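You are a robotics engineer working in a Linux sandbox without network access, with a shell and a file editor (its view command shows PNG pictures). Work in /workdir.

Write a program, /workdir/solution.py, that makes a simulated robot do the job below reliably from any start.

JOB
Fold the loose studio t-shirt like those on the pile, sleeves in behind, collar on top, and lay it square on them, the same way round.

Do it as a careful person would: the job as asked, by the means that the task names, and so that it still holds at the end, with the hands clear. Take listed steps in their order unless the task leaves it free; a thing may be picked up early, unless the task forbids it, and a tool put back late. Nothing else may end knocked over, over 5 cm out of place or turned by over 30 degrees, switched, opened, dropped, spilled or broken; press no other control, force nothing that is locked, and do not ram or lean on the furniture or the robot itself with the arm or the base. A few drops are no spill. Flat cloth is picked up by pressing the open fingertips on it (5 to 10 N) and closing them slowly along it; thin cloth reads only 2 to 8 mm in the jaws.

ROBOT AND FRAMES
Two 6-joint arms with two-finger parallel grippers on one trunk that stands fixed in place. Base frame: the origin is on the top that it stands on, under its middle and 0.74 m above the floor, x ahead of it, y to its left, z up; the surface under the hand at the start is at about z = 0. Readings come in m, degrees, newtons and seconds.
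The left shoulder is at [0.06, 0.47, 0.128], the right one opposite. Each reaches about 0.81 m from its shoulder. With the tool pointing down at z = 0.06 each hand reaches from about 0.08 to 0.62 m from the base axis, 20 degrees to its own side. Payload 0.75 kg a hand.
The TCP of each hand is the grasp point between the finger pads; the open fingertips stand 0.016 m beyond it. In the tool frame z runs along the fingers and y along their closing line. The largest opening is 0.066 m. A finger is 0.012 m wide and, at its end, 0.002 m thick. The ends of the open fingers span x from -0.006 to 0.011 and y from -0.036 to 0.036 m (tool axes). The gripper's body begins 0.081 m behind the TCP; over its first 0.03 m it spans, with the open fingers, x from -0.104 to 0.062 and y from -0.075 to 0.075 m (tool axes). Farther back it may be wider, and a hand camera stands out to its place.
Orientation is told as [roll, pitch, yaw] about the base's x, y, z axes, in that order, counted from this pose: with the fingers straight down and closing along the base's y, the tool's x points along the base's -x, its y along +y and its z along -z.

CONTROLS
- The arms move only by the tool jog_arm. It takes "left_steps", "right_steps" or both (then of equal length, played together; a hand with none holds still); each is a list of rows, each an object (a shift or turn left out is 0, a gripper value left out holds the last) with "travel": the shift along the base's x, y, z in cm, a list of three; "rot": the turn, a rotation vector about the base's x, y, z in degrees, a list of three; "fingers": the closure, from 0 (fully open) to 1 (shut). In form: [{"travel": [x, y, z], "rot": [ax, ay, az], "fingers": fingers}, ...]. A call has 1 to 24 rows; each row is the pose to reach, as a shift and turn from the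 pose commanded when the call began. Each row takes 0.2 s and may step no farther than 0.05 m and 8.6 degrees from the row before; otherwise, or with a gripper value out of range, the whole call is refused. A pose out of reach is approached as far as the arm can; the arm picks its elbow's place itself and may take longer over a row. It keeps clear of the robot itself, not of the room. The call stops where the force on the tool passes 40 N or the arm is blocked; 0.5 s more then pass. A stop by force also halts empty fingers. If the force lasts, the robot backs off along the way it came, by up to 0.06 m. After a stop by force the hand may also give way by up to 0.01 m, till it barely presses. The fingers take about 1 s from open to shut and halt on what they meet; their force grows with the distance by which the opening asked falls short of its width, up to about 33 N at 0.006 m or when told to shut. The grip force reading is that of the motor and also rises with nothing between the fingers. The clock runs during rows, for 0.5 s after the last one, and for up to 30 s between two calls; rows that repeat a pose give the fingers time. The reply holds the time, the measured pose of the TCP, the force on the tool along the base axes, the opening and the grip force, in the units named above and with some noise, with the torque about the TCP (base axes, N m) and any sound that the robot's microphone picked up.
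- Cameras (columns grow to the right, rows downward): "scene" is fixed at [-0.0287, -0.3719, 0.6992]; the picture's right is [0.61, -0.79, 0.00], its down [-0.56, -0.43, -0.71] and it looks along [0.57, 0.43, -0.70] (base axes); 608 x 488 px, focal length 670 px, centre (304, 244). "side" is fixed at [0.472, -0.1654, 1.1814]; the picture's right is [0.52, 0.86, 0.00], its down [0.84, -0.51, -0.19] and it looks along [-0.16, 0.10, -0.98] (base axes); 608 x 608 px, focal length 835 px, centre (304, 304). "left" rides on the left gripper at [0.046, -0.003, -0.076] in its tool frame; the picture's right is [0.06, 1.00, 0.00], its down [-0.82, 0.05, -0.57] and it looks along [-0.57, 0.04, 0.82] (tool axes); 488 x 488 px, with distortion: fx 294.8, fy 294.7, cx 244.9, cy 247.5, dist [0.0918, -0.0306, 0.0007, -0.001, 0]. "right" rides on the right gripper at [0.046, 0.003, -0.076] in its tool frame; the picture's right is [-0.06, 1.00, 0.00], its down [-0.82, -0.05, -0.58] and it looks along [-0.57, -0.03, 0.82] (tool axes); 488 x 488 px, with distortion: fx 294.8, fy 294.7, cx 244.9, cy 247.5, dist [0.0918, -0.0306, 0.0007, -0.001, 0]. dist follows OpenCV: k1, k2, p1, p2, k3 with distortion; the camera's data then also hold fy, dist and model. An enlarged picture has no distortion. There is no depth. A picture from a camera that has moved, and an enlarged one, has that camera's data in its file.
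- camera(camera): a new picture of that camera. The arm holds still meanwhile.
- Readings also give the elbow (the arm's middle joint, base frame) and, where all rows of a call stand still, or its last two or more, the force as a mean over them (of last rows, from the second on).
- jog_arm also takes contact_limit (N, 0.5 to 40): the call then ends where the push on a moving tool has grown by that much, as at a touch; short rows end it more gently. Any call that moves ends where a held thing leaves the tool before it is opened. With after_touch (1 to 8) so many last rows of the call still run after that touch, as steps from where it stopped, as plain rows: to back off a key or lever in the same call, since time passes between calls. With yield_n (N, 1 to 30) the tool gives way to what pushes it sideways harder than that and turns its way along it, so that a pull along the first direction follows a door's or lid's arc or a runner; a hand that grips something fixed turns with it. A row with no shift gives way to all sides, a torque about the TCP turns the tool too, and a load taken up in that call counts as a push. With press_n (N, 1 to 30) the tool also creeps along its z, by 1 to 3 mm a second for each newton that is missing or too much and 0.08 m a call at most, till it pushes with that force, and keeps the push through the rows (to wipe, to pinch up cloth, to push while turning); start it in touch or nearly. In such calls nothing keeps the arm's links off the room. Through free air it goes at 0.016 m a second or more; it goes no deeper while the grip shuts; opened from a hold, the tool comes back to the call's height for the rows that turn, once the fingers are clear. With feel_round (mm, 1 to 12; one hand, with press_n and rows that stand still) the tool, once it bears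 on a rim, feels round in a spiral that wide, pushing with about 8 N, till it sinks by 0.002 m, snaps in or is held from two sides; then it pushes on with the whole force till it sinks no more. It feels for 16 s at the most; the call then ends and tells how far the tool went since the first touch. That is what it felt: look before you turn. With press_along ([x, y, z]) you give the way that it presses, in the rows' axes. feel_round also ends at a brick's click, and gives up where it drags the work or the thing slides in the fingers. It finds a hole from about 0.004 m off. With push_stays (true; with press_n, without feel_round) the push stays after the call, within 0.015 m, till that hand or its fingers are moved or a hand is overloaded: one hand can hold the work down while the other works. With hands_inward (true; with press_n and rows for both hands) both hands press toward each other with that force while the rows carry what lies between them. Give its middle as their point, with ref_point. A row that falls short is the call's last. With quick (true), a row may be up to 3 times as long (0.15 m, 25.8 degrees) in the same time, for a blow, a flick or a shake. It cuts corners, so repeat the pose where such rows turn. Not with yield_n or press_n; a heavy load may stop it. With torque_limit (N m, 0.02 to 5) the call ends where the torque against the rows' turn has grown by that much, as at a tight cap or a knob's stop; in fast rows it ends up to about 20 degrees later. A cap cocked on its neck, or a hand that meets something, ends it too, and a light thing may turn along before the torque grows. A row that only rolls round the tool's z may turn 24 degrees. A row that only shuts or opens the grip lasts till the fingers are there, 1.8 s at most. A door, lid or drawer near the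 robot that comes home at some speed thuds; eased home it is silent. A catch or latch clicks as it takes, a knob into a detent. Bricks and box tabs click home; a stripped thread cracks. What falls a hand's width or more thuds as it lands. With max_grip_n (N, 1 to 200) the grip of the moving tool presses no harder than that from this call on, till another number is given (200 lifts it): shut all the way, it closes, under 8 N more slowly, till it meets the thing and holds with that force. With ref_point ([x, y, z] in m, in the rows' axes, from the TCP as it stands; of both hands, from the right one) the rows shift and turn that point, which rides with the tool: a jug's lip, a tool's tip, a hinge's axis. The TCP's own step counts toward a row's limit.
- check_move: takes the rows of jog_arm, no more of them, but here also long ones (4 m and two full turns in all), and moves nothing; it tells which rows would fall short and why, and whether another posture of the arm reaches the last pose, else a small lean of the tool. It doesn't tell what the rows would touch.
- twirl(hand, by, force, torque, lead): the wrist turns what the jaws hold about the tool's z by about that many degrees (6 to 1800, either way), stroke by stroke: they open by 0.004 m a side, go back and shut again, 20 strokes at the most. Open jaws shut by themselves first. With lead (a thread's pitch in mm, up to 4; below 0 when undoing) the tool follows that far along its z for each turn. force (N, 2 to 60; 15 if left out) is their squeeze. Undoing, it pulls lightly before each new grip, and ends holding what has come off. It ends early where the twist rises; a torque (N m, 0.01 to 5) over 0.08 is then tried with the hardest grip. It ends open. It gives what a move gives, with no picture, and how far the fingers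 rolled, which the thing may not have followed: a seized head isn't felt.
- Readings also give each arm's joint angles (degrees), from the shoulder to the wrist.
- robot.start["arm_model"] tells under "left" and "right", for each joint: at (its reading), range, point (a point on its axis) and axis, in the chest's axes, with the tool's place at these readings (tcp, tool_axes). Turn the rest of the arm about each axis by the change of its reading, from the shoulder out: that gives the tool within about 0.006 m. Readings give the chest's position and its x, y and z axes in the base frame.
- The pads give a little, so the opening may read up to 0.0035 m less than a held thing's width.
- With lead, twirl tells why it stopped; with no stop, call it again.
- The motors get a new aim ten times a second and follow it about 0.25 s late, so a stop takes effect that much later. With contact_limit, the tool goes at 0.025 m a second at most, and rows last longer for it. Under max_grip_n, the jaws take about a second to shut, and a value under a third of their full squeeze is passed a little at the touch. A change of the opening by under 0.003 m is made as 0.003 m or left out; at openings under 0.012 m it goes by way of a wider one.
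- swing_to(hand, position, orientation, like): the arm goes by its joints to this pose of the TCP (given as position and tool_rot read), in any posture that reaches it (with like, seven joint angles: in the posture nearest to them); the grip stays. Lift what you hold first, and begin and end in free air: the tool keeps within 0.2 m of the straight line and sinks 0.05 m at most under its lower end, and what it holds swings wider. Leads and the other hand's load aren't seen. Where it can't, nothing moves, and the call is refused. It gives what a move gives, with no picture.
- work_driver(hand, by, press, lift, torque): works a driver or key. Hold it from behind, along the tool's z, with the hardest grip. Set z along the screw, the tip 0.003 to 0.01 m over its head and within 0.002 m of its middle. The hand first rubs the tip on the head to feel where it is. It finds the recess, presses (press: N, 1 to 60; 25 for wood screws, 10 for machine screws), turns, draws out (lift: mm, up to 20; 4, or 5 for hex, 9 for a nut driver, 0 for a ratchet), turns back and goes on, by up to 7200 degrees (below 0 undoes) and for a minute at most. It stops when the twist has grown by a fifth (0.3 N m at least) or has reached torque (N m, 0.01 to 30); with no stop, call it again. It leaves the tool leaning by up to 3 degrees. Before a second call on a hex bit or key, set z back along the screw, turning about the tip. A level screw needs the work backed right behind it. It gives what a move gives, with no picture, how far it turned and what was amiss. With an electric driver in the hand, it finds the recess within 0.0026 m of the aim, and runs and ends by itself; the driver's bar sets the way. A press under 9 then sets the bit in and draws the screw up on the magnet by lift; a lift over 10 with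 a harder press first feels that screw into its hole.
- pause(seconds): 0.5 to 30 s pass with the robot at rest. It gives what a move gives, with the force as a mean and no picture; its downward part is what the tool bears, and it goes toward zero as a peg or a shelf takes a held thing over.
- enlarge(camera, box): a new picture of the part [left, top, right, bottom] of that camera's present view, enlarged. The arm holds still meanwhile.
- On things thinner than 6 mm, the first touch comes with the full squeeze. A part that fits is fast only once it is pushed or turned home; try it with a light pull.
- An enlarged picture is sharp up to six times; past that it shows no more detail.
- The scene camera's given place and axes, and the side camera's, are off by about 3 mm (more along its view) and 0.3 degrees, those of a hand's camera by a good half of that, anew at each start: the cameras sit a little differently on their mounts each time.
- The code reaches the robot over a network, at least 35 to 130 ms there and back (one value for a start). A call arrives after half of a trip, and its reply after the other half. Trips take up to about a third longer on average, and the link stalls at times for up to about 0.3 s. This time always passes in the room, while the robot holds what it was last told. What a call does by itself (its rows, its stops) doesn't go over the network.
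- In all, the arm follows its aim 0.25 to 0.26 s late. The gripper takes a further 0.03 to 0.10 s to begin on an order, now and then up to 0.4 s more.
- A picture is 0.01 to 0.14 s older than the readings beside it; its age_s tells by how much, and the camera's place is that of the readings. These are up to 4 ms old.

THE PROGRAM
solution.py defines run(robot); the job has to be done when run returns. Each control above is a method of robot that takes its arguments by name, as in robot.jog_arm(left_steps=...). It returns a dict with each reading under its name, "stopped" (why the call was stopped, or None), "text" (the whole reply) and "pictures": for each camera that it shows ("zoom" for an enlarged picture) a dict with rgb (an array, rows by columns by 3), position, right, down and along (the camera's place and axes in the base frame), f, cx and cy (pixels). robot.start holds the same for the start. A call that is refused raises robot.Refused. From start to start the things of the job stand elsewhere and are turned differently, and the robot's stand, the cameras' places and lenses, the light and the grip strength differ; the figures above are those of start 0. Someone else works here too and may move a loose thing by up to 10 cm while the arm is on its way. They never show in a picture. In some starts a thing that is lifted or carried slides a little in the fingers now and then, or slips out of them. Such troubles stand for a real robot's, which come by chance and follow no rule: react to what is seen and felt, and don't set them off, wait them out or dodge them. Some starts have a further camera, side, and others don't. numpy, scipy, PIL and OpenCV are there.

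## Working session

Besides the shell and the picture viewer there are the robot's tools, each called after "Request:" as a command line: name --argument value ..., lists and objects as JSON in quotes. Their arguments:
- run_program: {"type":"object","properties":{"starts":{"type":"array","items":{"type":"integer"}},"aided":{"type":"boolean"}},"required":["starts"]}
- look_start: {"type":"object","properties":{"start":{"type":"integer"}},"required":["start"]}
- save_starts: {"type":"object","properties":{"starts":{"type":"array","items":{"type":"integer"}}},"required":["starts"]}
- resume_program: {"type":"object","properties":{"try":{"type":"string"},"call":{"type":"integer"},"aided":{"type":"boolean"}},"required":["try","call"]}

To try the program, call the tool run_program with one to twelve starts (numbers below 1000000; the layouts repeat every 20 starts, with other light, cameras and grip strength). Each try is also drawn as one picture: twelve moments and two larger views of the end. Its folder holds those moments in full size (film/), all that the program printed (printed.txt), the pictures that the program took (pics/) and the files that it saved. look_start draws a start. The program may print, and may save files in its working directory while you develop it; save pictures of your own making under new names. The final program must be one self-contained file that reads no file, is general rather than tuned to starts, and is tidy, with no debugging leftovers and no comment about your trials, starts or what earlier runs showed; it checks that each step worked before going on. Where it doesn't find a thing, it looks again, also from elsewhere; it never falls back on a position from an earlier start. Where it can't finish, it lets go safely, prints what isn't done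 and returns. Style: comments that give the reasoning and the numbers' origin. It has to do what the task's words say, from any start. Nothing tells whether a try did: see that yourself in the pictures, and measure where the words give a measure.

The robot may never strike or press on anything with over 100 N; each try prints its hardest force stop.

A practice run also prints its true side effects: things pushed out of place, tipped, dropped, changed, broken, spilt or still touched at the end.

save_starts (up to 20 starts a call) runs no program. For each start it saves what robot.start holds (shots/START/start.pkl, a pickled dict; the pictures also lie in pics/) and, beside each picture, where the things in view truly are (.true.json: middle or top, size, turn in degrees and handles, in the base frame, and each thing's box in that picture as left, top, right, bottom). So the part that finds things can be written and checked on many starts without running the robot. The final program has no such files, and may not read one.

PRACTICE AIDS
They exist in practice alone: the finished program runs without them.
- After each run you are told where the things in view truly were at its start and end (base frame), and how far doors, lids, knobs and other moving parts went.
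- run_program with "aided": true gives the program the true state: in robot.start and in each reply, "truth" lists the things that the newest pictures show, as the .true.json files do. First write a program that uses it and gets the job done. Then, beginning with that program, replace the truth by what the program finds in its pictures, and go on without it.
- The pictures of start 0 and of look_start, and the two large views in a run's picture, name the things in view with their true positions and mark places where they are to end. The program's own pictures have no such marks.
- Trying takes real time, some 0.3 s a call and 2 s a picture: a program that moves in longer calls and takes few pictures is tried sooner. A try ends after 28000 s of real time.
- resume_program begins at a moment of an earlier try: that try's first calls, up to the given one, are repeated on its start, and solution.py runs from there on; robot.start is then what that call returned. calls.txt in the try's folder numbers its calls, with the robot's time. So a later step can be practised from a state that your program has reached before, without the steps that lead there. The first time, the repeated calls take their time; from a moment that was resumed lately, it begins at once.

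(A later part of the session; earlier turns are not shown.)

View /workdir/view/m.png

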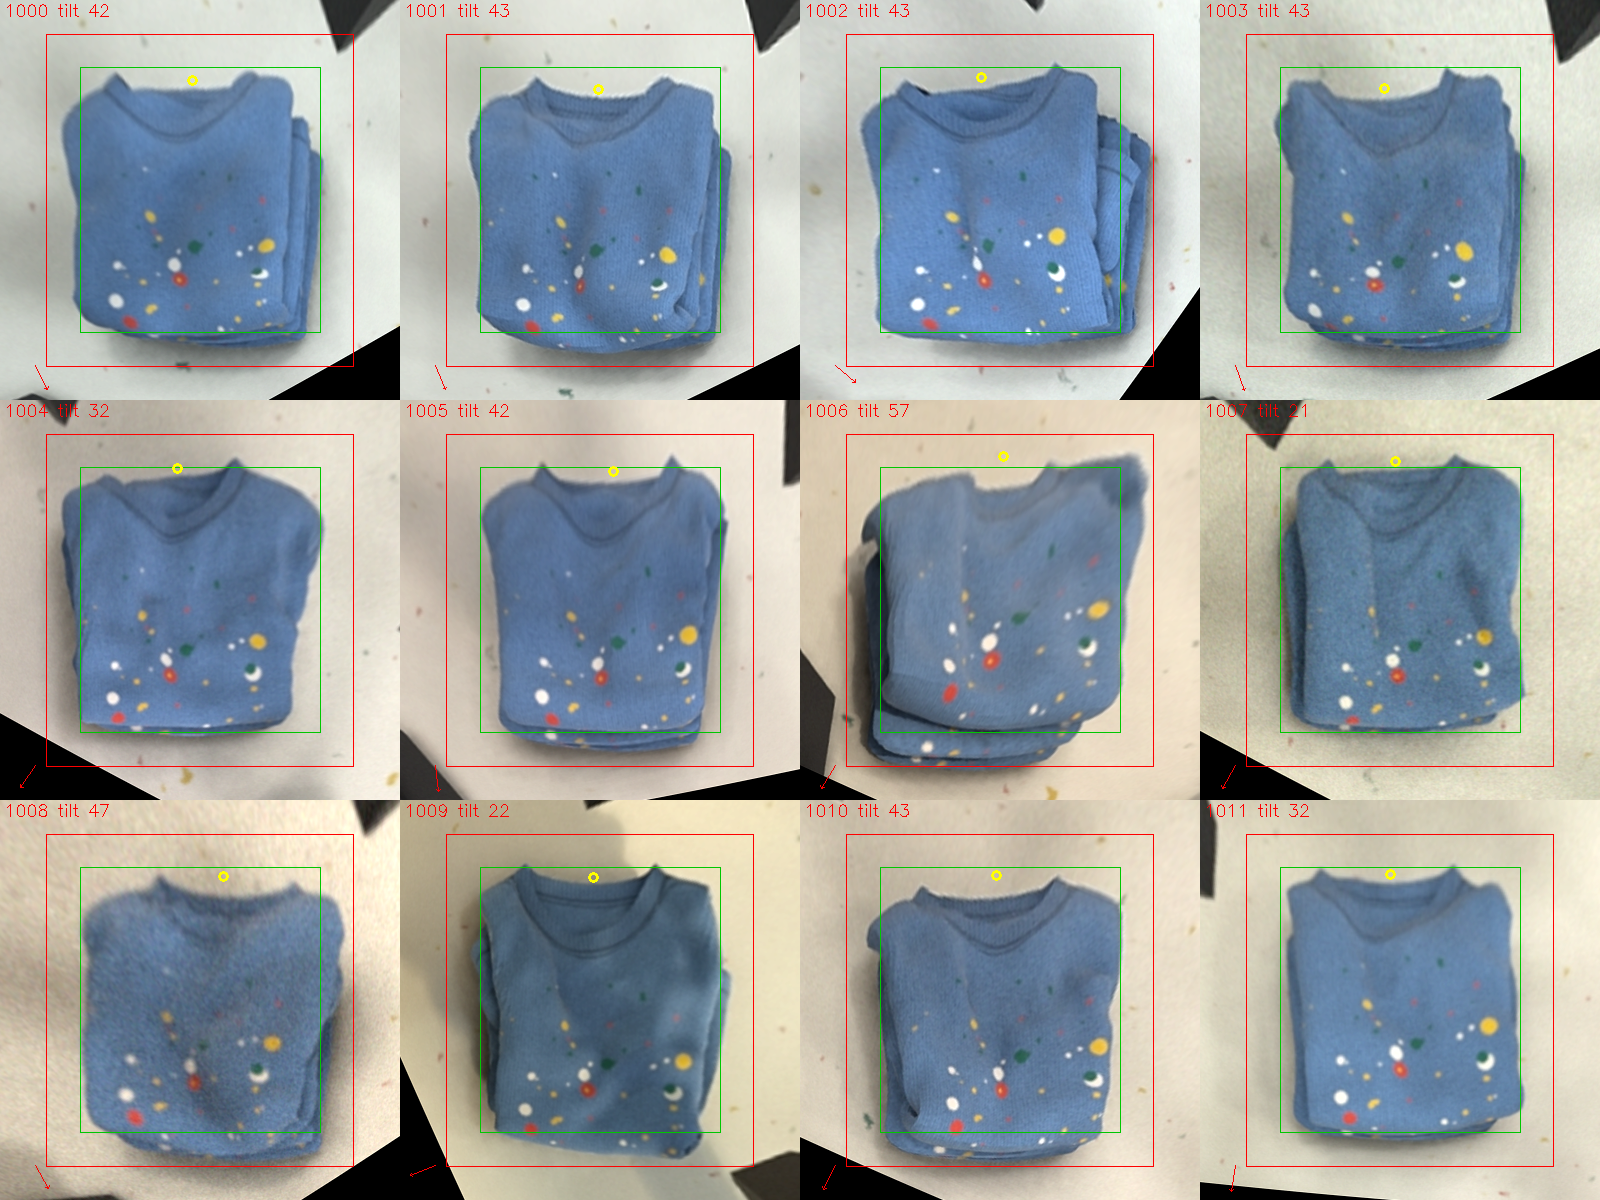

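```bash
cd /workdir/dev; python3 - <<'EOF'
from common import *
ims=[]
for s in (1002,1006):
    d=f'/workdir/runs/029_start{s}'; fs=sorted(glob.glob(d+'/pics/*.png'),key=lambda f:int(os.path.basename(f).split('_')[0]))
    row=[]
    for f in ([f for f in fs if 'right' in f][-1],[f for f in fs if 'left' in f][-1], sorted(glob.glob(d+'/film/*'))[-1]):
        im=cv2.imread(f); b=(im[...,0].astype(int)-im[...,2]>35); n,l,st,c=cv2.connectedComponentsWithStats(b.astype(np.uint8))
        if n>1:
            k=1+np.argmin([np.linalg.norm(c[i]-[244,300])-st[i,4]*0.01 for i in range(1,n)]); x,y=c[k]
        else: x,y=244,244
        im=cv2.getRectSubPix(im,(220,220),(float(x),float(y))); row.append(cv2.resize(im,(500,500),interpolation=cv2.INTER_CUBIC))
    ims.append(np.hstack(row))
cv2.imwrite('/workdir/view/m.png',np.vstack(ims))
EOF
```

```text
(no output)
```

View /workdir/view/m.png

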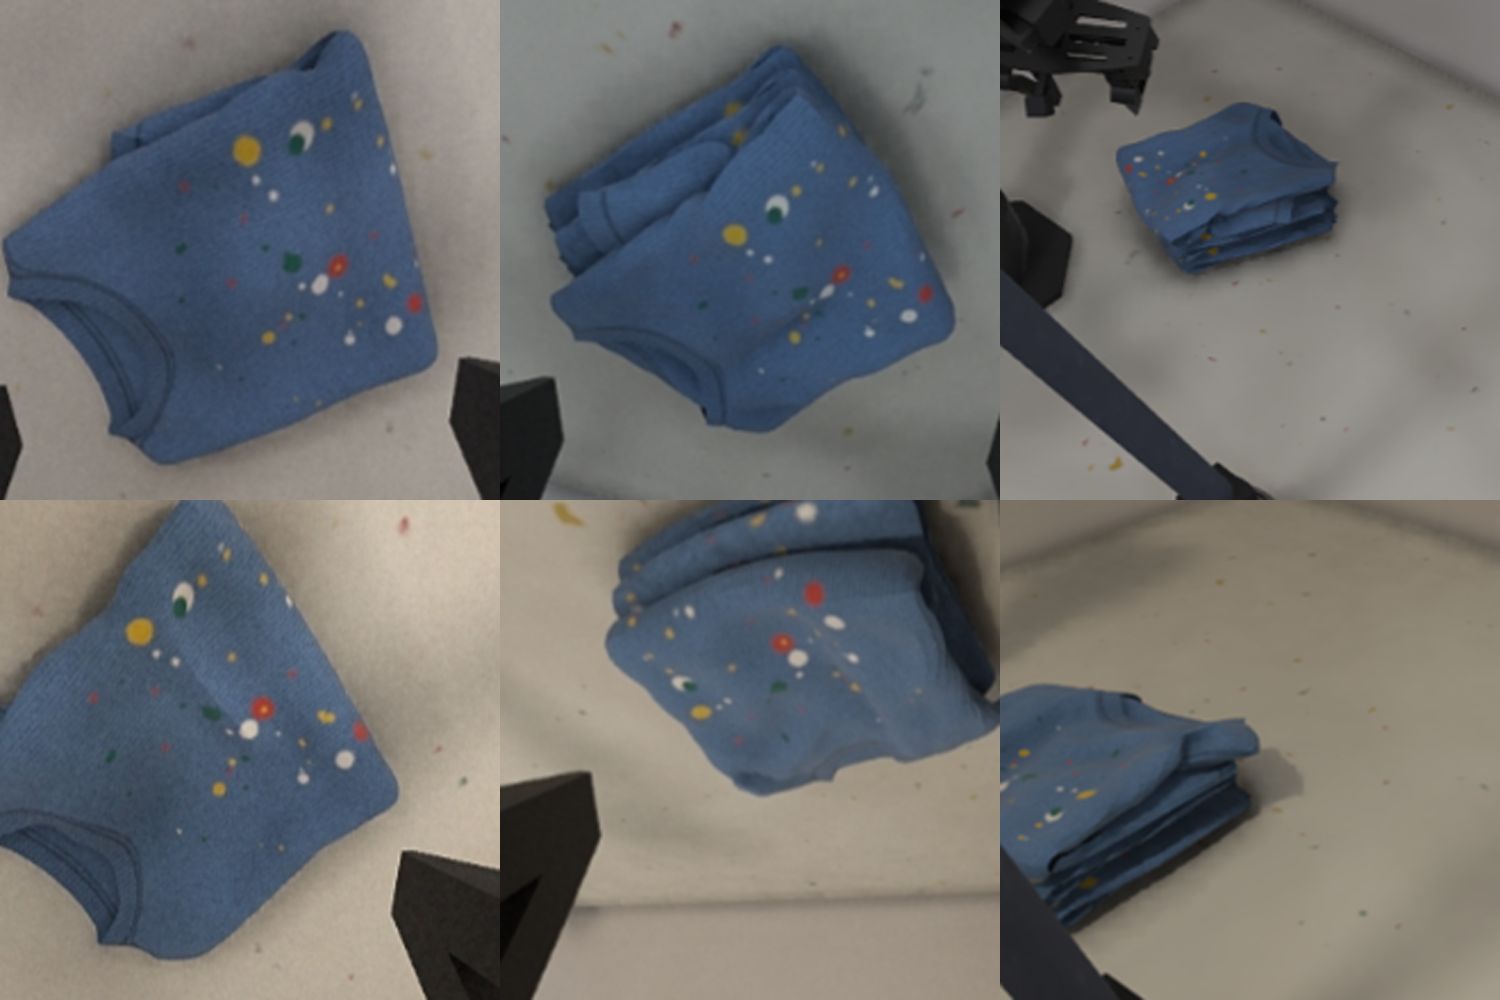

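Request:
run_program --starts '[1012,1013,1014,1015,1016,1017,1018,1019,2022,2026,2028,2020]' --aided false

```text
start 1012: the program ran to its end; ended at 157 s after 103 calls; force stops 0; side effects: none; picture: runs/030_start1012/film.png
truly, at the start (base frame, m): blue studio t-shirt middle [0.37, -0.194, 0.002], its own corners (two of the hem, then the upper outer ends) [[0.149, -0.068, 0.002], [0.183, -0.368, 0.002], [0.496, -0.411, 0.003], [0.444, 0.046, 0.003]], the middle of its top edge [0.549, -0.174, 0.002], 100% lying open; folded blue t-shirt middle [0.264, 0.213, 0.03], turned -59.0 degrees; folded blue t-shirt middle [0.271, 0.21, 0.01], turned -62.0 degrees
truly, at the end (base frame, m): blue studio t-shirt middle [0.253, 0.194, 0.057], its own corners (two of the hem, then the upper outer ends) [[0.266, 0.273, 0.042], [0.335, 0.153, 0.043], [0.277, 0.23, 0.042], [0.322, 0.216, 0.042]], the middle of its top edge [0.343, 0.246, 0.042], 28% lying open; folded blue t-shirt middle [0.261, 0.219, 0.03], turned -63.0 degrees; folded blue t-shirt middle [0.268, 0.216, 0.01], turned -65.0 degrees

start 1013: the program ran to its end; ended at 165 s after 105 calls; force stops 0; side effects: none; picture: runs/030_start1013/film.png
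truly, at the start (base frame, m): blue studio t-shirt middle [0.398, -0.153, 0.002], its own corners (two of the hem, then the upper outer ends) [[0.187, -0.01, 0.002], [0.199, -0.311, 0.002], [0.507, -0.379, 0.003], [0.49, 0.081, 0.003]], the middle of its top edge [0.578, -0.146, 0.002], 100% lying open; folded blue t-shirt middle [0.223, 0.242, 0.03], turned -113.0 degrees; folded blue t-shirt middle [0.222, 0.233, 0.01], turned -116.0 degrees
truly, at the end (base frame, m): blue studio t-shirt middle [0.215, 0.228, 0.053], its own corners (two of the hem, then the upper outer ends) [[0.294, 0.225, 0.043], [0.275, 0.16, 0.048], [0.265, 0.203, 0.046], [0.238, 0.18, 0.055]], the middle of its top edge [0.314, 0.196, 0.058], 27% lying open; folded blue t-shirt middle [0.221, 0.237, 0.03], turned -114.0 degrees; folded blue t-shirt middle [0.22, 0.229, 0.01], turned -116.0 degrees

start 1014: the program ran to its end; ended at 110 s after 72 calls; force stops 0; side effects: none; picture: runs/030_start1014/film.png
truly, at the start (base frame, m): blue studio t-shirt middle [0.392, -0.082, 0.002], its own corners (two of the hem, then the upper outer ends) [[0.174, 0.05, 0.002], [0.201, -0.25, 0.002], [0.513, -0.302, 0.003], [0.471, 0.157, 0.003]], the middle of its top edge [0.571, -0.065, 0.002], 100% lying open; folded blue t-shirt middle [0.196, 0.229, 0.03], turned -86.0 degrees; folded blue t-shirt middle [0.203, 0.223, 0.01], turned -89.0 degrees
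truly, at the end (base frame, m): blue studio t-shirt middle [0.184, 0.221, 0.053], its own corners (two of the hem, then the upper outer ends) [[0.264, 0.278, 0.045], [0.256, 0.181, 0.046], [0.245, 0.221, 0.046], [0.237, 0.198, 0.054]], the middle of its top edge [0.292, 0.236, 0.042], 31% lying open; folded blue t-shirt middle [0.196, 0.229, 0.03], turned -86.0 degrees; folded blue t-shirt middle [0.203, 0.223, 0.01], turned -89.0 degrees

start 1015: the program ran to its end; ended at 115 s after 72 calls; force stops 0; side effects: none; picture: runs/030_start1015/film.png
truly, at the start (base frame, m): blue studio t-shirt middle [0.349, -0.095, 0.002], its own corners (two of the hem, then the upper outer ends) [[0.143, 0.054, 0.002], [0.145, -0.247, 0.002], [0.452, -0.324, 0.003], [0.448, 0.136, 0.003]], the middle of its top edge [0.529, -0.093, 0.002], 100% lying open; folded blue t-shirt middle [0.355, 0.353, 0.03], turned -117.0 degrees; folded blue t-shirt middle [0.352, 0.344, 0.01], turned -119.0 degrees
truly, at the end (base frame, m): blue studio t-shirt middle [0.345, 0.357, 0.054], its own corners (two of the hem, then the upper outer ends) [[0.452, 0.361, 0.047], [0.421, 0.288, 0.046], [0.374, 0.417, 0.056], [0.354, 0.297, 0.054]], the middle of its top edge [0.44, 0.318, 0.045], 26% lying open; folded blue t-shirt middle [0.355, 0.353, 0.03], turned -117.0 degrees; folded blue t-shirt middle [0.352, 0.344, 0.01], turned -119.0 degrees

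start 1016: the program ran to its end; ended at 117 s after 72 calls; force stops 0; side effects: none; picture: runs/030_start1016/film.png
truly, at the start (base frame, m): blue studio t-shirt middle [0.35, -0.132, 0.002], its own corners (two of the hem, then the upper outer ends) [[0.133, 0.002, 0.002], [0.158, -0.298, 0.002], [0.469, -0.353, 0.003], [0.432, 0.106, 0.003]], the middle of its top edge [0.529, -0.117, 0.002], 100% lying open; folded blue t-shirt middle [0.325, 0.286, 0.03], turned -68.0 degrees; folded blue t-shirt middle [0.332, 0.287, 0.01], turned -70.0 degrees
truly, at the end (base frame, m): blue studio t-shirt middle [0.319, 0.28, 0.053], its own corners (two of the hem, then the upper outer ends) [[0.36, 0.404, 0.042], [0.391, 0.266, 0.048], [0.348, 0.312, 0.046], [0.386, 0.274, 0.047]], the middle of its top edge [0.413, 0.324, 0.042], 29% lying open; folded blue t-shirt middle [0.325, 0.286, 0.03], turned -68.0 degrees; folded blue t-shirt middle [0.332, 0.287, 0.01], turned -70.0 degrees

start 1017: the program ran to its end; ended at 118 s after 72 calls; force stops 0; side effects: none; picture: runs/030_start1017/film.png
truly, at the start (base frame, m): blue studio t-shirt middle [0.423, -0.089, 0.002], its own corners (two of the hem, then the upper outer ends) [[0.201, 0.035, 0.002], [0.237, -0.263, 0.002], [0.551, -0.306, 0.003], [0.495, 0.151, 0.003]], the middle of its top edge [0.602, -0.068, 0.002], 100% lying open; folded blue t-shirt middle [0.307, 0.305, 0.03], turned -94.0 degrees; folded blue t-shirt middle [0.312, 0.298, 0.01], turned -96.0 degrees
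truly, at the end (base frame, m): blue studio t-shirt middle [0.3, 0.306, 0.055], its own corners (two of the hem, then the upper outer ends) [[0.376, 0.391, 0.044], [0.381, 0.257, 0.045], [0.331, 0.321, 0.045], [0.339, 0.248, 0.067]], the middle of its top edge [0.401, 0.315, 0.042], 27% lying open; folded blue t-shirt middle [0.307, 0.305, 0.03], turned -94.0 degrees; folded blue t-shirt middle [0.312, 0.298, 0.01], turned -96.0 degrees

start 1018: the program ran to its end; ended at 156 s after 91 calls; force stops 0; side effects: none; picture: runs/030_start1018/film.png
truly, at the start (base frame, m): blue studio t-shirt middle [0.457, -0.147, 0.002], its own corners (two of the hem, then the upper outer ends) [[0.243, -0.009, 0.002], [0.262, -0.31, 0.002], [0.572, -0.37, 0.003], [0.543, 0.089, 0.003]], the middle of its top edge [0.637, -0.135, 0.002], 100% lying open; folded blue t-shirt middle [0.277, 0.237, 0.03], turned -95.0 degrees; folded blue t-shirt middle [0.282, 0.23, 0.01], turned -97.0 degrees
truly, at the end (base frame, m): blue studio t-shirt middle [0.268, 0.235, 0.054], its own corners (two of the hem, then the upper outer ends) [[0.352, 0.286, 0.044], [0.354, 0.201, 0.046], [0.312, 0.277, 0.061], [0.295, 0.183, 0.055]], the middle of its top edge [0.369, 0.226, 0.042], 26% lying open; folded blue t-shirt middle [0.277, 0.237, 0.03], turned -95.0 degrees; folded blue t-shirt middle [0.282, 0.23, 0.01], turned -97.0 degrees

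start 1019: the program ran to its end; ended at 136 s after 91 calls; force stops 0; side effects: none; picture: runs/030_start1019/film.png
truly, at the start (base frame, m): blue studio t-shirt middle [0.433, -0.141, 0.002], its own corners (two of the hem, then the upper outer ends) [[0.216, -0.007, 0.002], [0.241, -0.307, 0.002], [0.552, -0.362, 0.003], [0.515, 0.097, 0.003]], the middle of its top edge [0.612, -0.126, 0.002], 100% lying open; folded blue t-shirt middle [0.299, 0.262, 0.03], turned -84.0 degrees; folded blue t-shirt middle [0.306, 0.259, 0.01], turned -87.0 degrees
truly, at the end (base frame, m): blue studio t-shirt middle [0.291, 0.263, 0.053], its own corners (two of the hem, then the upper outer ends) [[0.377, 0.334, 0.044], [0.376, 0.231, 0.048], [0.324, 0.301, 0.045], [0.331, 0.21, 0.061]], the middle of its top edge [0.385, 0.289, 0.042], 27% lying open; folded blue t-shirt middle [0.299, 0.262, 0.03], turned -84.0 degrees; folded blue t-shirt middle [0.306, 0.259, 0.01], turned -87.0 degrees

start 2022: the program ran to its end; ended at 121 s after 72 calls; force stops 0; side effects: none; picture: runs/030_start2022/film.png
truly, at the start (base frame, m): blue studio t-shirt middle [0.302, -0.11, 0.002], its own corners (two of the hem, then the upper outer ends) [[0.106, 0.053, 0.002], [0.088, -0.248, 0.002], [0.388, -0.346, 0.003], [0.417, 0.113, 0.003]], the middle of its top edge [0.482, -0.121, 0.002], 100% lying open; folded blue t-shirt middle [0.308, 0.332, 0.03], turned -111.0 degrees; folded blue t-shirt middle [0.307, 0.323, 0.01], turned -113.0 degrees
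truly, at the end (base frame, m): blue studio t-shirt middle [0.296, 0.335, 0.053], its own corners (two of the hem, then the upper outer ends) [[0.387, 0.348, 0.042], [0.337, 0.258, 0.047], [0.325, 0.327, 0.046], [0.339, 0.283, 0.058]], the middle of its top edge [0.403, 0.306, 0.042], 30% lying open; folded blue t-shirt middle [0.308, 0.332, 0.03], turned -111.0 degrees; folded blue t-shirt middle [0.307, 0.323, 0.01], turned -113.0 degrees

start 2026: the program ran to its end; ended at 122 s after 72 calls; force stops 0; side effects: none; picture: runs/030_start2026/film.png
truly, at the start (base frame, m): blue studio t-shirt middle [0.32, -0.099, 0.002], its own corners (two of the hem, then the upper outer ends) [[0.107, 0.04, 0.002], [0.124, -0.261, 0.003], [0.434, -0.323, 0.003], [0.407, 0.137, 0.003]], the middle of its top edge [0.5, -0.088, 0.002], 100% lying open; folded blue t-shirt middle [0.148, 0.265, 0.03], turned -81.0 degrees; folded blue t-shirt middle [0.155, 0.263, 0.01], turned -84.0 degrees
truly, at the end (base frame, m): blue studio t-shirt middle [0.153, 0.274, 0.053], its own corners (two of the hem, then the upper outer ends) [[0.22, 0.333, 0.042], [0.238, 0.247, 0.047], [0.198, 0.3, 0.046], [0.213, 0.237, 0.055]], the middle of its top edge [0.25, 0.294, 0.03], 28% lying open; folded blue t-shirt middle [0.148, 0.265, 0.03], turned -81.0 degrees; folded blue t-shirt middle [0.155, 0.263, 0.01], turned -84.0 degrees

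start 2028: the program ran to its end; ended at 116 s after 72 calls; force stops 0; side effects: none; picture: runs/030_start2028/film.png
truly, at the start (base frame, m): blue studio t-shirt middle [0.369, -0.095, 0.002], its own corners (two of the hem, then the upper outer ends) [[0.148, 0.03, 0.002], [0.183, -0.269, 0.002], [0.496, -0.312, 0.003], [0.442, 0.145, 0.003]], the middle of its top edge [0.548, -0.074, 0.002], 100% lying open; folded blue t-shirt middle [0.274, 0.321, 0.03], turned -95.0 degrees; folded blue t-shirt middle [0.279, 0.314, 0.01], turned -97.0 degrees
truly, at the end (base frame, m): blue studio t-shirt middle [0.263, 0.32, 0.052], its own corners (two of the hem, then the upper outer ends) [[0.361, 0.365, 0.044], [0.344, 0.24, 0.045], [0.3, 0.353, 0.048], [0.304, 0.27, 0.054]], the middle of its top edge [0.368, 0.319, 0.042], 29% lying open; folded blue t-shirt middle [0.274, 0.321, 0.03], turned -95.0 degrees; folded blue t-shirt middle [0.279, 0.314, 0.01], turned -97.0 degrees

start 2020: the program ran to its end; ended at 144 s after 93 calls; force stops 0; side effects: none; picture: runs/030_start2020/film.png
truly, at the start (base frame, m): blue studio t-shirt middle [0.431, -0.164, 0.002], its own corners (two of the hem, then the upper outer ends) [[0.192, -0.079, 0.002], [0.279, -0.367, 0.002], [0.595, -0.355, 0.003], [0.462, 0.086, 0.003]], the middle of its top edge [0.604, -0.112, 0.002], 100% lying open; folded blue t-shirt middle [0.231, 0.238, 0.03], turned -111.0 degrees; folded blue t-shirt middle [0.231, 0.229, 0.01], turned -114.0 degrees
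truly, at the end (base frame, m): blue studio t-shirt middle [0.213, 0.242, 0.054], its own corners (two of the hem, then the upper outer ends) [[0.3, 0.25, 0.044], [0.267, 0.182, 0.048], [0.271, 0.256, 0.057], [0.245, 0.177, 0.056]], the middle of its top edge [0.31, 0.203, 0.045], 27% lying open; folded blue t-shirt middle [0.231, 0.238, 0.03], turned -111.0 degrees; folded blue t-shirt middle [0.231, 0.229, 0.01], turned -114.0 degrees
```

```bash
cd /workdir/dev; cat >> ends.txt <<'EOF'
1012 0.253 0.194 0.343 0.246
1013 0.215 0.228 0.314 0.196
1014 0.184 0.221 0.292 0.236
1015 0.345 0.357 0.44 0.318
1016 0.319 0.28 0.413 0.324
1017 0.3 0.306 0.401 0.315
1018 0.268 0.235 0.369 0.226
1019 0.291 0.263 0.385 0.289
2022 0.296 0.335 0.403 0.306
2026 0.153 0.274 0.25 0.294
2028 0.263 0.32 0.368 0.319
2020 0.213 0.242 0.31 0.203
EOF
OMP_NUM_THREADS=1 python3 uv.py 030 $(seq -s, 1012 1019),2022,2026,2028,2020 2>&1 | tail -20; grep . /workdir/runs/030_*/printed.txt
```

```text
1012 outline back/front/left/right [-104   74   93 -101] true middle, neck [[-19, -11], [85, -12]]
1013 outline back/front/left/right [ -90   97   74 -111] true middle, neck [[-2, -16], [102, -7]]
1014 outline back/front/left/right [ -96   85   90 -106] true middle, neck [[-13, -7], [96, 0]]
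1015 outline back/front/left/right [-99 105  83 -93] true middle, neck [[-11, -1], [92, 7]]
1016 outline back/front/left/right [-88  92  98 -90] true middle, neck [[-8, -3], [96, 2]]
1017 outline back/front/left/right [-87  90  92 -90] true middle, neck [[-7, 1], [93, 17]]
1018 outline back/front/left/right [-91  90  83 -88] true middle, neck [[-9, -3], [93, -3]]
1019 outline back/front/left/right [-92  83  92 -89] true middle, neck [[-8, 2], [88, 18]]
2022 outline back/front/left/right [-99  93  84 -93] true middle, neck [[-12, -1], [98, 10]]
2026 outline back/front/left/right [-88  86 105 -82] true middle, neck [[6, 8], [105, 13]]
2028 outline back/front/left/right [ -89   78   88 -101] true middle, neck [[-11, -2], [94, 6]]
2020 outline back/front/left/right [-93  80  89 -89] true middle, neck [[-18, -3], [86, -4]]
```

View /workdir/view/m.png

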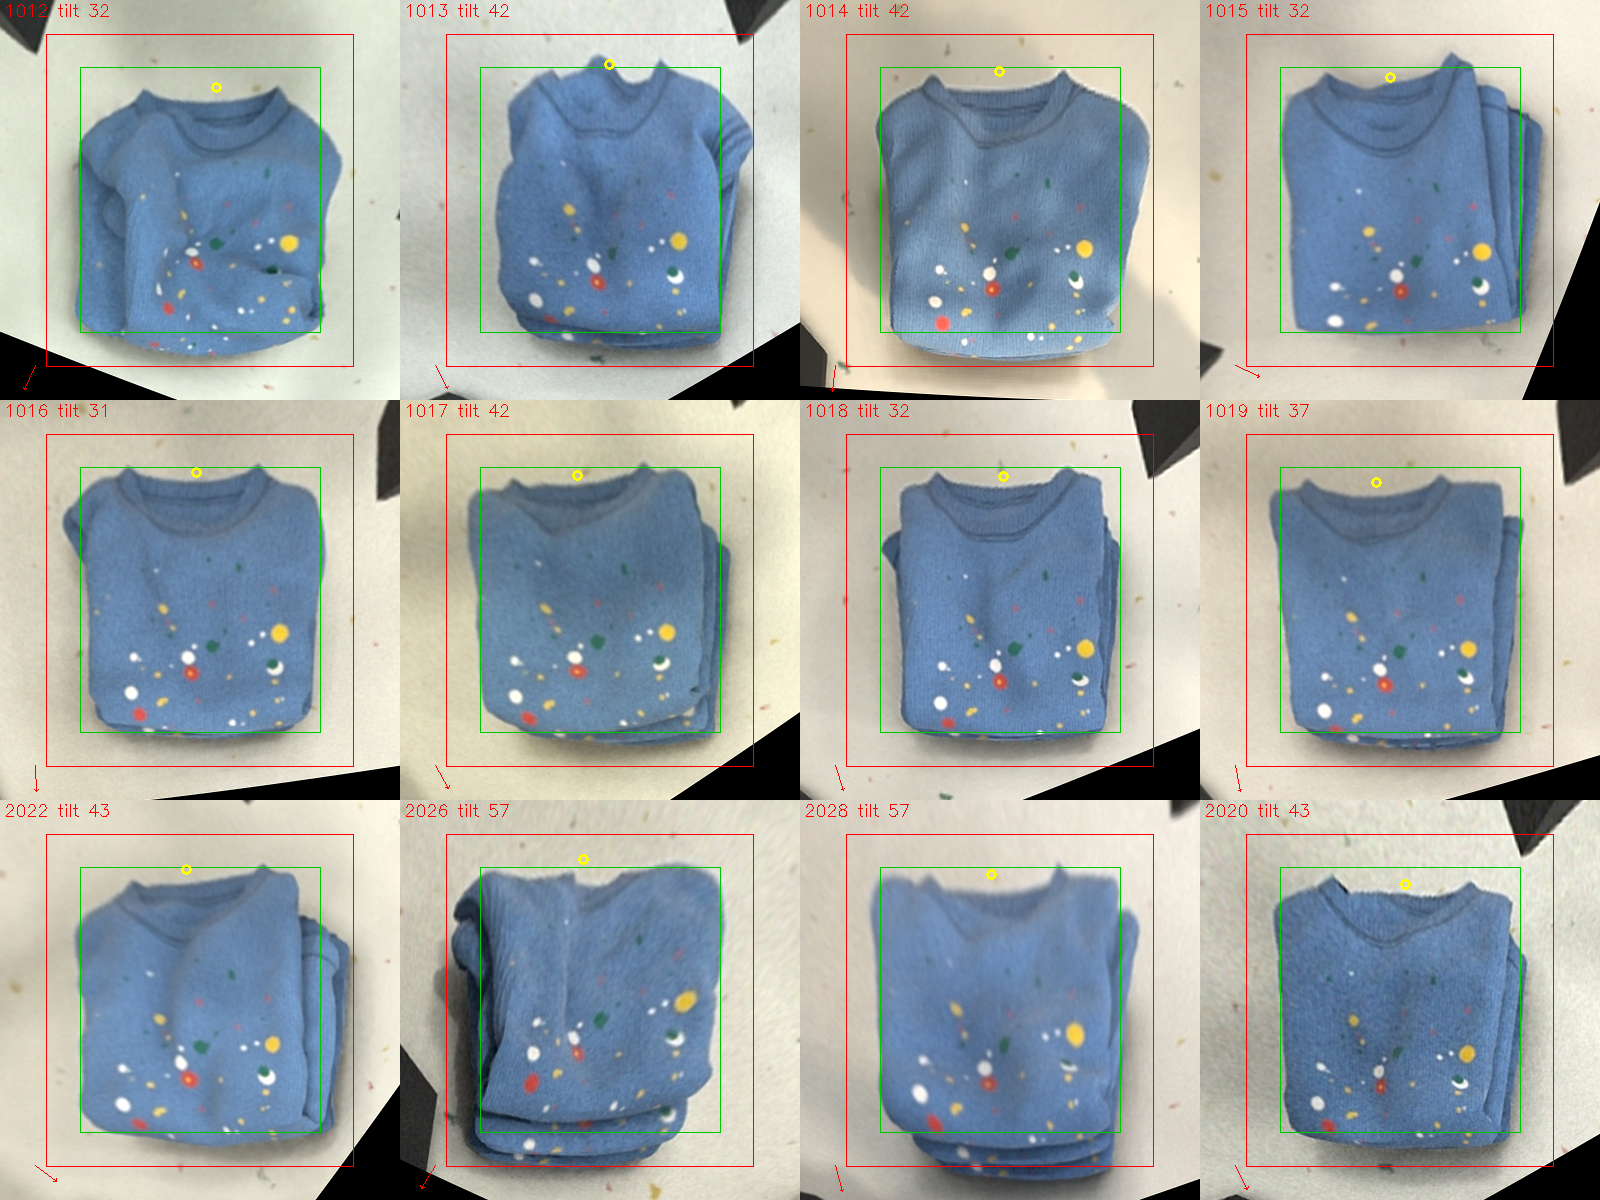

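```bash
cd /workdir/dev; cat > seq.py <<'EOF'
# seq.py RUN starts: strip, packet and the looks at the stack, cropped
import sys
from common import *
rows=[]
for s in sys.argv[2].split(','):
    d=f'/workdir/runs/{sys.argv[1]}_start{s}'; fs=sorted(glob.glob(d+'/pics/*.png'),key=lambda f:int(os.path.basename(f).split('_')[0]))
    k=max(i for i,f in enumerate(fs) if 'scene' in f); L=[f for f in fs[k:] if 'left' in f]; R=[f for f in fs if 'right' in f][-2:]
    row=[]
    for f in R+L[:1]+L[-1:]:
        im=cv2.imread(f); b=(im[...,0].astype(int)-im[...,2]>30); n,l,st,c=cv2.connectedComponentsWithStats(b.astype(np.uint8))
        k=1+np.argmin([np.linalg.norm(c[i]-[244,230])-min(st[i,4],8000)*0.02 for i in range(1,n)]); x,y=c[k]
        w=300 if f==R[0] else 240
        im=cv2.resize(cv2.getRectSubPix(im,(w,w),(float(x),float(y))),(400,400),interpolation=cv2.INTER_CUBIC)[::-1,::-1]
        im=np.clip(im*(225/np.percentile(im,90)),0,255).astype(np.uint8).copy(); cv2.putText(im,s+' '+os.path.basename(f),(4,16),0,0.5,(0,0,255),1); row.append(im)
    rows.append(np.hstack(row))
cv2.imwrite('/workdir/view/m.png',np.vstack(rows))
EOF
python3 seq.py 030 1012,1013; for s in 1012 1013; do ls /workdir/runs/030_start$s/pics | grep png | tr '\n' ' '; echo; done
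```

```text
000_left.png 000_right.png 000_scene.png 000_side.png 002_left.png 003_scene.png 004_side.png 006_right.png 007_left.png 010_left.png 013_scene.png 014_side.png 028_left.png 029_scene.png 030_side.png 032_right.png 033_left.png 037_scene.png 038_side.png 058_right.png 061_scene.png 062_side.png 080_right.png 082_left.png 086_scene.png 087_side.png 101_left.png 122_left.png 
000_left.png 000_right.png 000_scene.png 000_side.png 002_left.png 003_scene.png 004_side.png 006_right.png 007_left.png 010_left.png 012_left.png 016_scene.png 017_side.png 031_left.png 032_scene.png 033_side.png 035_right.png 036_left.png 040_scene.png 041_side.png 061_right.png 065_scene.png 066_side.png 083_right.png 085_left.png 089_scene.png 090_side.png 104_left.png 124_left.png 
```

View /workdir/view/m.png

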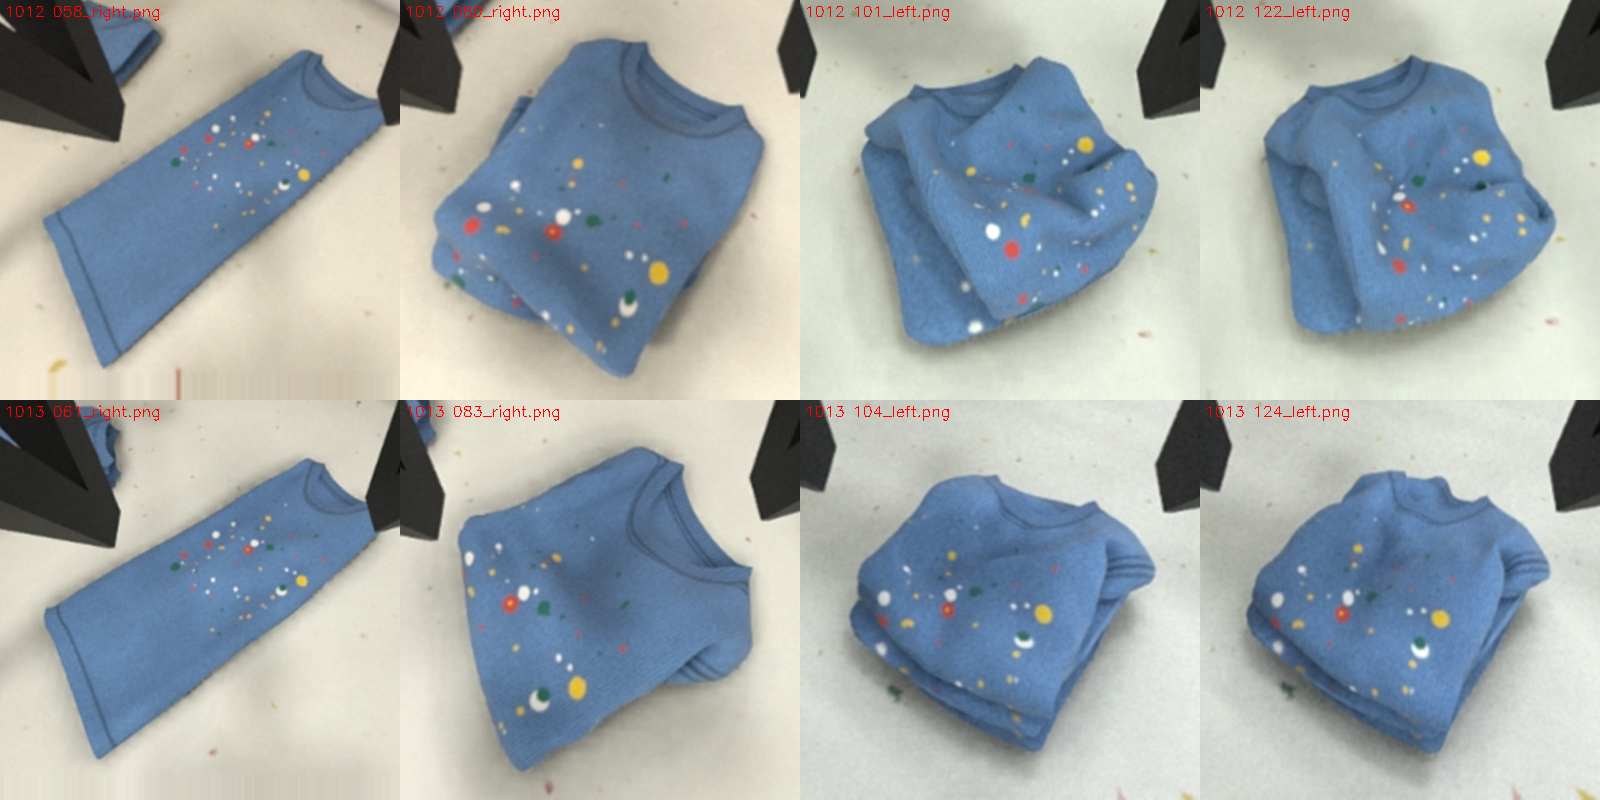

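```bash
cd /workdir/runs; for r in 017 018 019 020 021 022 023 024 025 026 027 028; do d=$(ls -d ${r}_* | head -1); echo "=== $r ($(ls -d ${r}_* | wc -l))"; awk '/def fold_in_half/,/self.fold = Piece\(PACKET|def lay_on/' $d/solution.py | grep -E "hands.move\((held|\*)|path =|X\[|let_go" | cut -c1-210; awk '/^def vary\(k\):$/,0' $d/solution.py | tail -n +2 | head -4 | cut -c1-230; done
```

```text
=== 017 (1)
            middle = strip.at(strip.length / 2 - 0.014 - X['neck'], 0)
            grips = {h: (middle + SIDE[h] * reach * strip.across + 0.006 * UP, tool(heading - 90 * SIDE[h], X['lean']))
            if self.take(strip, grips, X['gap2'], 8 + attempt, 0.0052):
        drag, roll, zend = X['drag'], X['roll'], X['zend']
        hands.move(held(0, 0.05, share=0))
        hands.move(held(0.07, 0.14, share=0.5), held(0.17 + drag, 0.223))
        hands.move(held(0.08 + drag, 0.19), held(0.005 + drag, 0.14, roll / 2), held(-0.04 + drag, 0.085, roll),
        end = -0.06 - X['sweep']
        hands.move(held(end, zend + 0.005, roll), free=False)
        hands.move(held(end, zend + 0.045, roll, out=0.017), held(end, zend + 0.11, roll, out=0.1), step=0.04)
=== 018 (0)
=== 019 (0)
=== 020 (12)
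            middle = strip.at(strip.length / 2 - 0.014 - X['neck'], 0)
            grips = {h: (middle + SIDE[h] * reach * strip.across + 0.006 * UP, tool(heading - 90 * SIDE[h], X['lean']))
            if self.take(strip, grips, X['gap2'], 8 + attempt, 0.0052):
        drag, roll, zend = X['drag'], X['roll'], X['zend']
        hands.move(held(0, 0.05, share=0))
        hands.move(held(0.07, 0.14, share=0.5), held(0.17 + drag, 0.223))
        hands.move(held(0.08 + drag, 0.19), held(0.005 + drag, 0.14, roll / 2), held(-0.04 + drag, 0.085, roll),
        end = -0.06 - X['sweep']
        hands.move(held(end, zend + 0.005, roll), free=False)
        hands.move(held(end, zend + 0.045, roll, out=0.017), held(end, zend + 0.11, roll, out=0.1), step=0.04)
    P = {'A': dict(tz=0.105, path=[[(-0.11, 0.10)], [(-0.07, 0.10)], [(-0.02, 0.085)], [(0, 0.06)]]),
         'B': dict(tz=0.105, path=[[(-0.11, 0.125)], [(-0.075, 0.15)], [(-0.045, 0.165)], [(-0.018, 0.125), (-0.002, 0.08), (0, 0.06)]]),
         'C': dict(tz=0.11, path=[[(-0.11, 0.12)], [(-0.07, 0.13)], [(-0.03, 0.135)], [(-0.005, 0.09), (0, 0.06)]])}
    p, n = {3: ('A', 0), 5: ('B', 0), 7: ('C', 0), 9: ('A', 0.01), 10: ('B', 0.01), 14: ('C', 0.01),
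=== 021 (12)
            middle = strip.at(strip.length / 2 - 0.014 - X['neck'] + (0, -0.008, 0.008)[attempt], 0)
            grips = {h: (middle + SIDE[h] * reach * strip.across + 0.006 * UP, tool(heading - 90 * SIDE[h], X['lean']))
            if self.take(strip, grips, X['gap2'], 8 + attempt, (0.0052, 0.0044, 0.003)[attempt]):
        drag, roll, zend = X['drag'], X['roll'], X['zend']
        hands.move(held(0, 0.05, share=0))
        hands.move(held(0.07, 0.14, share=0.5), held(0.17 + drag, 0.223))
        hands.move(held(0.08 + drag, 0.19), held(0.005 + drag, 0.14, roll / 2), held(-0.04 + drag, 0.085, roll),
        end = -0.06 - X['sweep']
        hands.move(held(end, zend + 0.005, roll), free=False)
        hands.move(held(end, zend + 0.045, roll, out=0.017), held(end, zend + 0.11, roll, out=0.1), step=0.04)
    X.update(tz=0.11, path=[[(-0.11, 0.12)], [(-0.07, 0.135)], [(-0.03, 0.14)], [(-0.005, 0.09), (0, 0.06)]], narrow=0.008)
    inset, tilt = {3: (26, 0), 7: (26, 0), 10: (26, 0), 5: (26, 9), 14: (26, 9), 15: (26, 9), 18: (36, 0), 6: (36, 0), 12: (36, 0), 2: (20, 15), 1: (20, 15), 13: (20, 15)}.get(k, (26, 9))
    X.update(inset=inset / 1000, tilt=tilt); say(inset, tilt)
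=== 022 (12)
            middle = strip.at(strip.length / 2 - 0.014 - X['neck'] + (0, -0.008, 0.008)[attempt], 0)
            grips = {h: (middle + SIDE[h] * reach * strip.across + 0.006 * UP, tool(heading - 90 * SIDE[h], X['lean']))
            if self.take(strip, grips, X['gap2'], 8 + attempt, (0.0052, 0.0044, 0.003)[attempt]):
        drag, roll, zend = X['drag'], X['roll'], X['zend']
        hands.move(held(0, 0.05, share=0))
        hands.move(held(0.07, 0.14, share=0.5), held(0.17 + drag, 0.223))
        hands.move(held(0.08 + drag, 0.19), held(0.005 + drag, 0.14, roll / 2), held(-0.04 + drag, 0.085, roll),
        end = -0.06 - X['sweep']
        hands.move(held(end, zend + 0.005, roll), free=False)
        hands.move(held(end, zend + 0.045, roll, out=0.017), held(end, zend + 0.11, roll, out=0.1), step=0.04)
    share, z, taut = {0: (1, 105, 1), 1: (1, 125, 1), 13: (0.5, 105, 0), 3: (0.5, 125, 1), 2: (1, 105, 0), 15: (0.5, 105, 0), 6: (1, 125, 1), 4: (1, 105, 0),
                      7: (1, 105, 1), 12: (1, 125, 1), 10: (0.5, 125, 0), 16: (1, 105, 0)}.get(k, (1, 105, 0))
    say(share, z, taut); z /= 1000
    X.update(share=share, path=[(0.2, 0.075), (0.13, z - 0.012), (0.07, z), (0.03, z), (0.005, 0.085), (0, 0.06)], narrow=np.array([0.008, 0.01]) + 0.008 * taut,
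=== 023 (12)
            middle = strip.at(strip.length / 2 - 0.014 - X['neck'] + (0, -0.008, 0.008)[attempt], 0)
            grips = {h: (middle + SIDE[h] * reach * strip.across + 0.006 * UP, tool(heading - 90 * SIDE[h], X['lean']))
            if self.take(strip, grips, X['gap2'], 8 + attempt, (0.0052, 0.0044, 0.003)[attempt]):
        drag, roll, zend = X['drag'], X['roll'], X['zend']
        hands.move(held(0, 0.05, share=0))
        hands.move(held(0.07, 0.14, share=0.5), held(0.17 + drag, 0.223))
        hands.move(held(0.08 + drag, 0.19), held(0.005 + drag, 0.14, roll / 2), held(-0.04 + drag, 0.085, roll),
        end = -0.06 - X['sweep']
        hands.move(held(end, zend + 0.005, roll), free=False)
        hands.move(held(end, zend + 0.045, roll, out=0.017), held(end, zend + 0.11, roll, out=0.1), step=0.04)
        for ahead, half in X['tucks']:
                return {h: (packet.at(ahead, SIDE[h] * aside, z), tool(packet.heading - 90 * SIDE[h], X['tlean'])) for h in HANDS}
    n, half, tlean = {0: (9, 72, 33), 1: (16, 72, 33), 13: (9, 62, 33), 3: (9, 72, 15), 2: (9, 62, 15), 15: (16, 62, 33), 6: (9, 80, 33), 4: (9, 72, 33),
                      7: (16, 72, 15), 12: (9, 62, 33), 10: (9, 72, 15), 16: (9, 80, 15)}.get(k, (9, 72, 33))
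    say(n, half, tlean); z = 0.11
    X.update(share=0.7, path=[(0.2, 0.075), (0.13, z - 0.012), (0.07, z), (0.03, z), (0.005, 0.085), (0, 0.06)], narrow=np.array([n, n + 1]) / 1000,
=== 024 (12)
            middle = strip.at(strip.length / 2 - 0.014 - X['neck'] + (0, -0.008, 0.008)[attempt], 0)
            grips = {h: (middle + SIDE[h] * reach * strip.across + 0.006 * UP, tool(heading - 90 * SIDE[h], X['lean']))
            if self.take(strip, grips, X['gap2'], X['f2'], (0.0052, 0.0044, 0.003)[attempt]):
        drag, roll, zend = X['drag'], X['roll'], X['zend']
        hands.move(held(0, 0.05, share=0))
        hands.move(held(0.07, 0.14, share=0.5), held(0.17 + drag, 0.223))
        hands.move(held(0.08 + drag, 0.19), held(0.005 + drag, 0.14, roll / 2), held(-0.04 + drag, 0.085, roll),
        end = -0.06 - X['sweep']
        hands.move(held(end, zend + 0.005, roll), free=False)
        hands.move(held(end, zend + 0.045, roll, out=0.017), held(end, zend + 0.11, roll, out=0.1), step=0.04)
    import os; log(os.getcwd(), os.listdir('.'), os.listdir('..')[:5])
    A, B, C = (50, 10, 4), (50, 7, 12), (36, 10, 4)
    gap, f, stride = {0: A, 1: B, 13: A, 3: C, 2: A, 15: B, 6: C, 4: B, 7: B, 12: C, 10: C, 16: A}.get(k, A)
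    say(gap, f, stride); z = 0.11; n = 8 + (gap - 36) / 2; STRIDE[0] = stride / 1000
=== 025 (12)
            ahead = strip.length / 2 - 0.014 - X['neck'] + (0, -0.008, 0.008)[attempt]
            grips = {h: (strip.at(ahead + SIDE[h] * X['skew'], edge_at(strip, outline, ahead, SIDE[h]) - SIDE[h] * inset, 0.006),
                         tool(heading - 90 * SIDE[h], X['lean'])) for h in HANDS}
            taken = self.take(strip, grips, X['gap2'], (0.0052, 0.0044, 0.003)[attempt])
        drag, roll, zend = X['drag'], X['roll'], X['zend']
        hands.move(held(0.07, 0.14, share=0.5), held(0.17 + drag, X['ztop']))
        hands.move(held(0.08 + drag, min(0.19, X['ztop'] - 0.015)), held(0.005 + drag, 0.14, roll / 2), held(-0.04 + drag, 0.085, roll),
        end = -0.06 - X['sweep']
        hands.move(held(end, zend + 0.005, roll), free=False)
        hands.move(held(end, zend + 0.045, roll, out=0.017), held(end, zend + 0.11, roll, out=0.1), step=0.04)
    v = {320: 'A', 340: 'B', 327: 'A', 347: 'B', 332: 'A', 352: 'B', 333: 'A', 321: 'B', 323: 'A', 330: 'B', 331: 'A', 338: 'B'}.get(k, 'A')
    say(v); z = 0.11
    X.update(share=0.7, path=[(0.2, 0.075), (0.13, z - 0.012), (0.07, z), (0.03, z), (0.005, 0.085), (0, 0.06)], narrow=np.array([0.011, 0.018]),
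             taut=0.035, top=0.095, gap1=0.042, line={'left': 0.074, 'right': 0.066}, low=1, deeper=0.012, stretch=0.002, roll1=15, skew=0, ztop=0.223)
=== 026 (12)
        hands.move(held(0.07, 0.14, share=0.5), held(0.2, X['ztop']))
        hands.move(held(0.11, 0.19), held(0.035, 0.14, 6), held(-0.01, 0.085, 12), held(-0.06, 0.042, 12),
        self.let_go(0.03, held(-0.11, 0.047, 12), held(-0.11, 0.087, 12, out=0.017), held(-0.11, 0.152, 12, out=0.1))
    w = {361: -18, 363: 18, 366: -18, 364: 18, 375: -18, 377: -35}.get(k, 0)
    say('w', w); X.update(wrong=w / 1000, look=1)
=== 027 (12)
        hands.move(held(0.07, 0.14, share=0.5), held(0.2, X['ztop']))
        hands.move(held(0.11, 0.19), held(0.035, 0.14, 6), held(-0.01, 0.085, 12), held(-0.06, 0.042, 12),
        self.let_go(0.03, held(-0.11, 0.047, 12), held(-0.11, 0.087, 12, out=0.017), held(-0.11, 0.152, 12, out=0.1))
    p = int(k in (402, 408, 410, 413, 416, 419))
    say('pat', p); X.update(pat=p, look=1)
def lowview(j, r=None):
    t = j.pile.at(0, 0, 0.05); h = 90 + (25 if t[0] < 0.25 else 0); rot = tool(h, 46)
=== 028 (12)
        hands.move(held(0.07, 0.14, share=0.5), held(0.2, X['ztop']))
        path = [(0.11, 0.19), (0.035, 0.14, 6), (-0.01, 0.085, 12)] if X['path'] == 0 else [(0.1, 0.192), (0.028, 0.15, 6), (-0.025, 0.095, 12)]
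        hands.move(*[held(*p) for p in path], held(-0.06, 0.042, 12), step=0.049, free=False)
        self.let_go(0.03, held(-0.11, 0.047, 12), held(-0.11, 0.087, 12, out=0.017), held(-0.11, 0.152, 12, out=0.1))
    p = int(k in (429, 433, 439, 425, 446, 438))
    say('path', p); X.update(path=p, ztop=0.215 if p else 0.223)ls: cannot access '018_*': No such file or directory
ls: cannot access '018_*': No such file or directory
awk: fatal: cannot open file `/solution.py' for reading: No such file or directory
awk: fatal: cannot open file `/solution.py' for reading: No such file or directory
ls: cannot access '019_*': No such file or directory
ls: cannot access '019_*': No such file or directory
awk: fatal: cannot open file `/solution.py' for reading: No such file or directory
awk: fatal: cannot open file `/solution.py' for reading: No such file or directory
```

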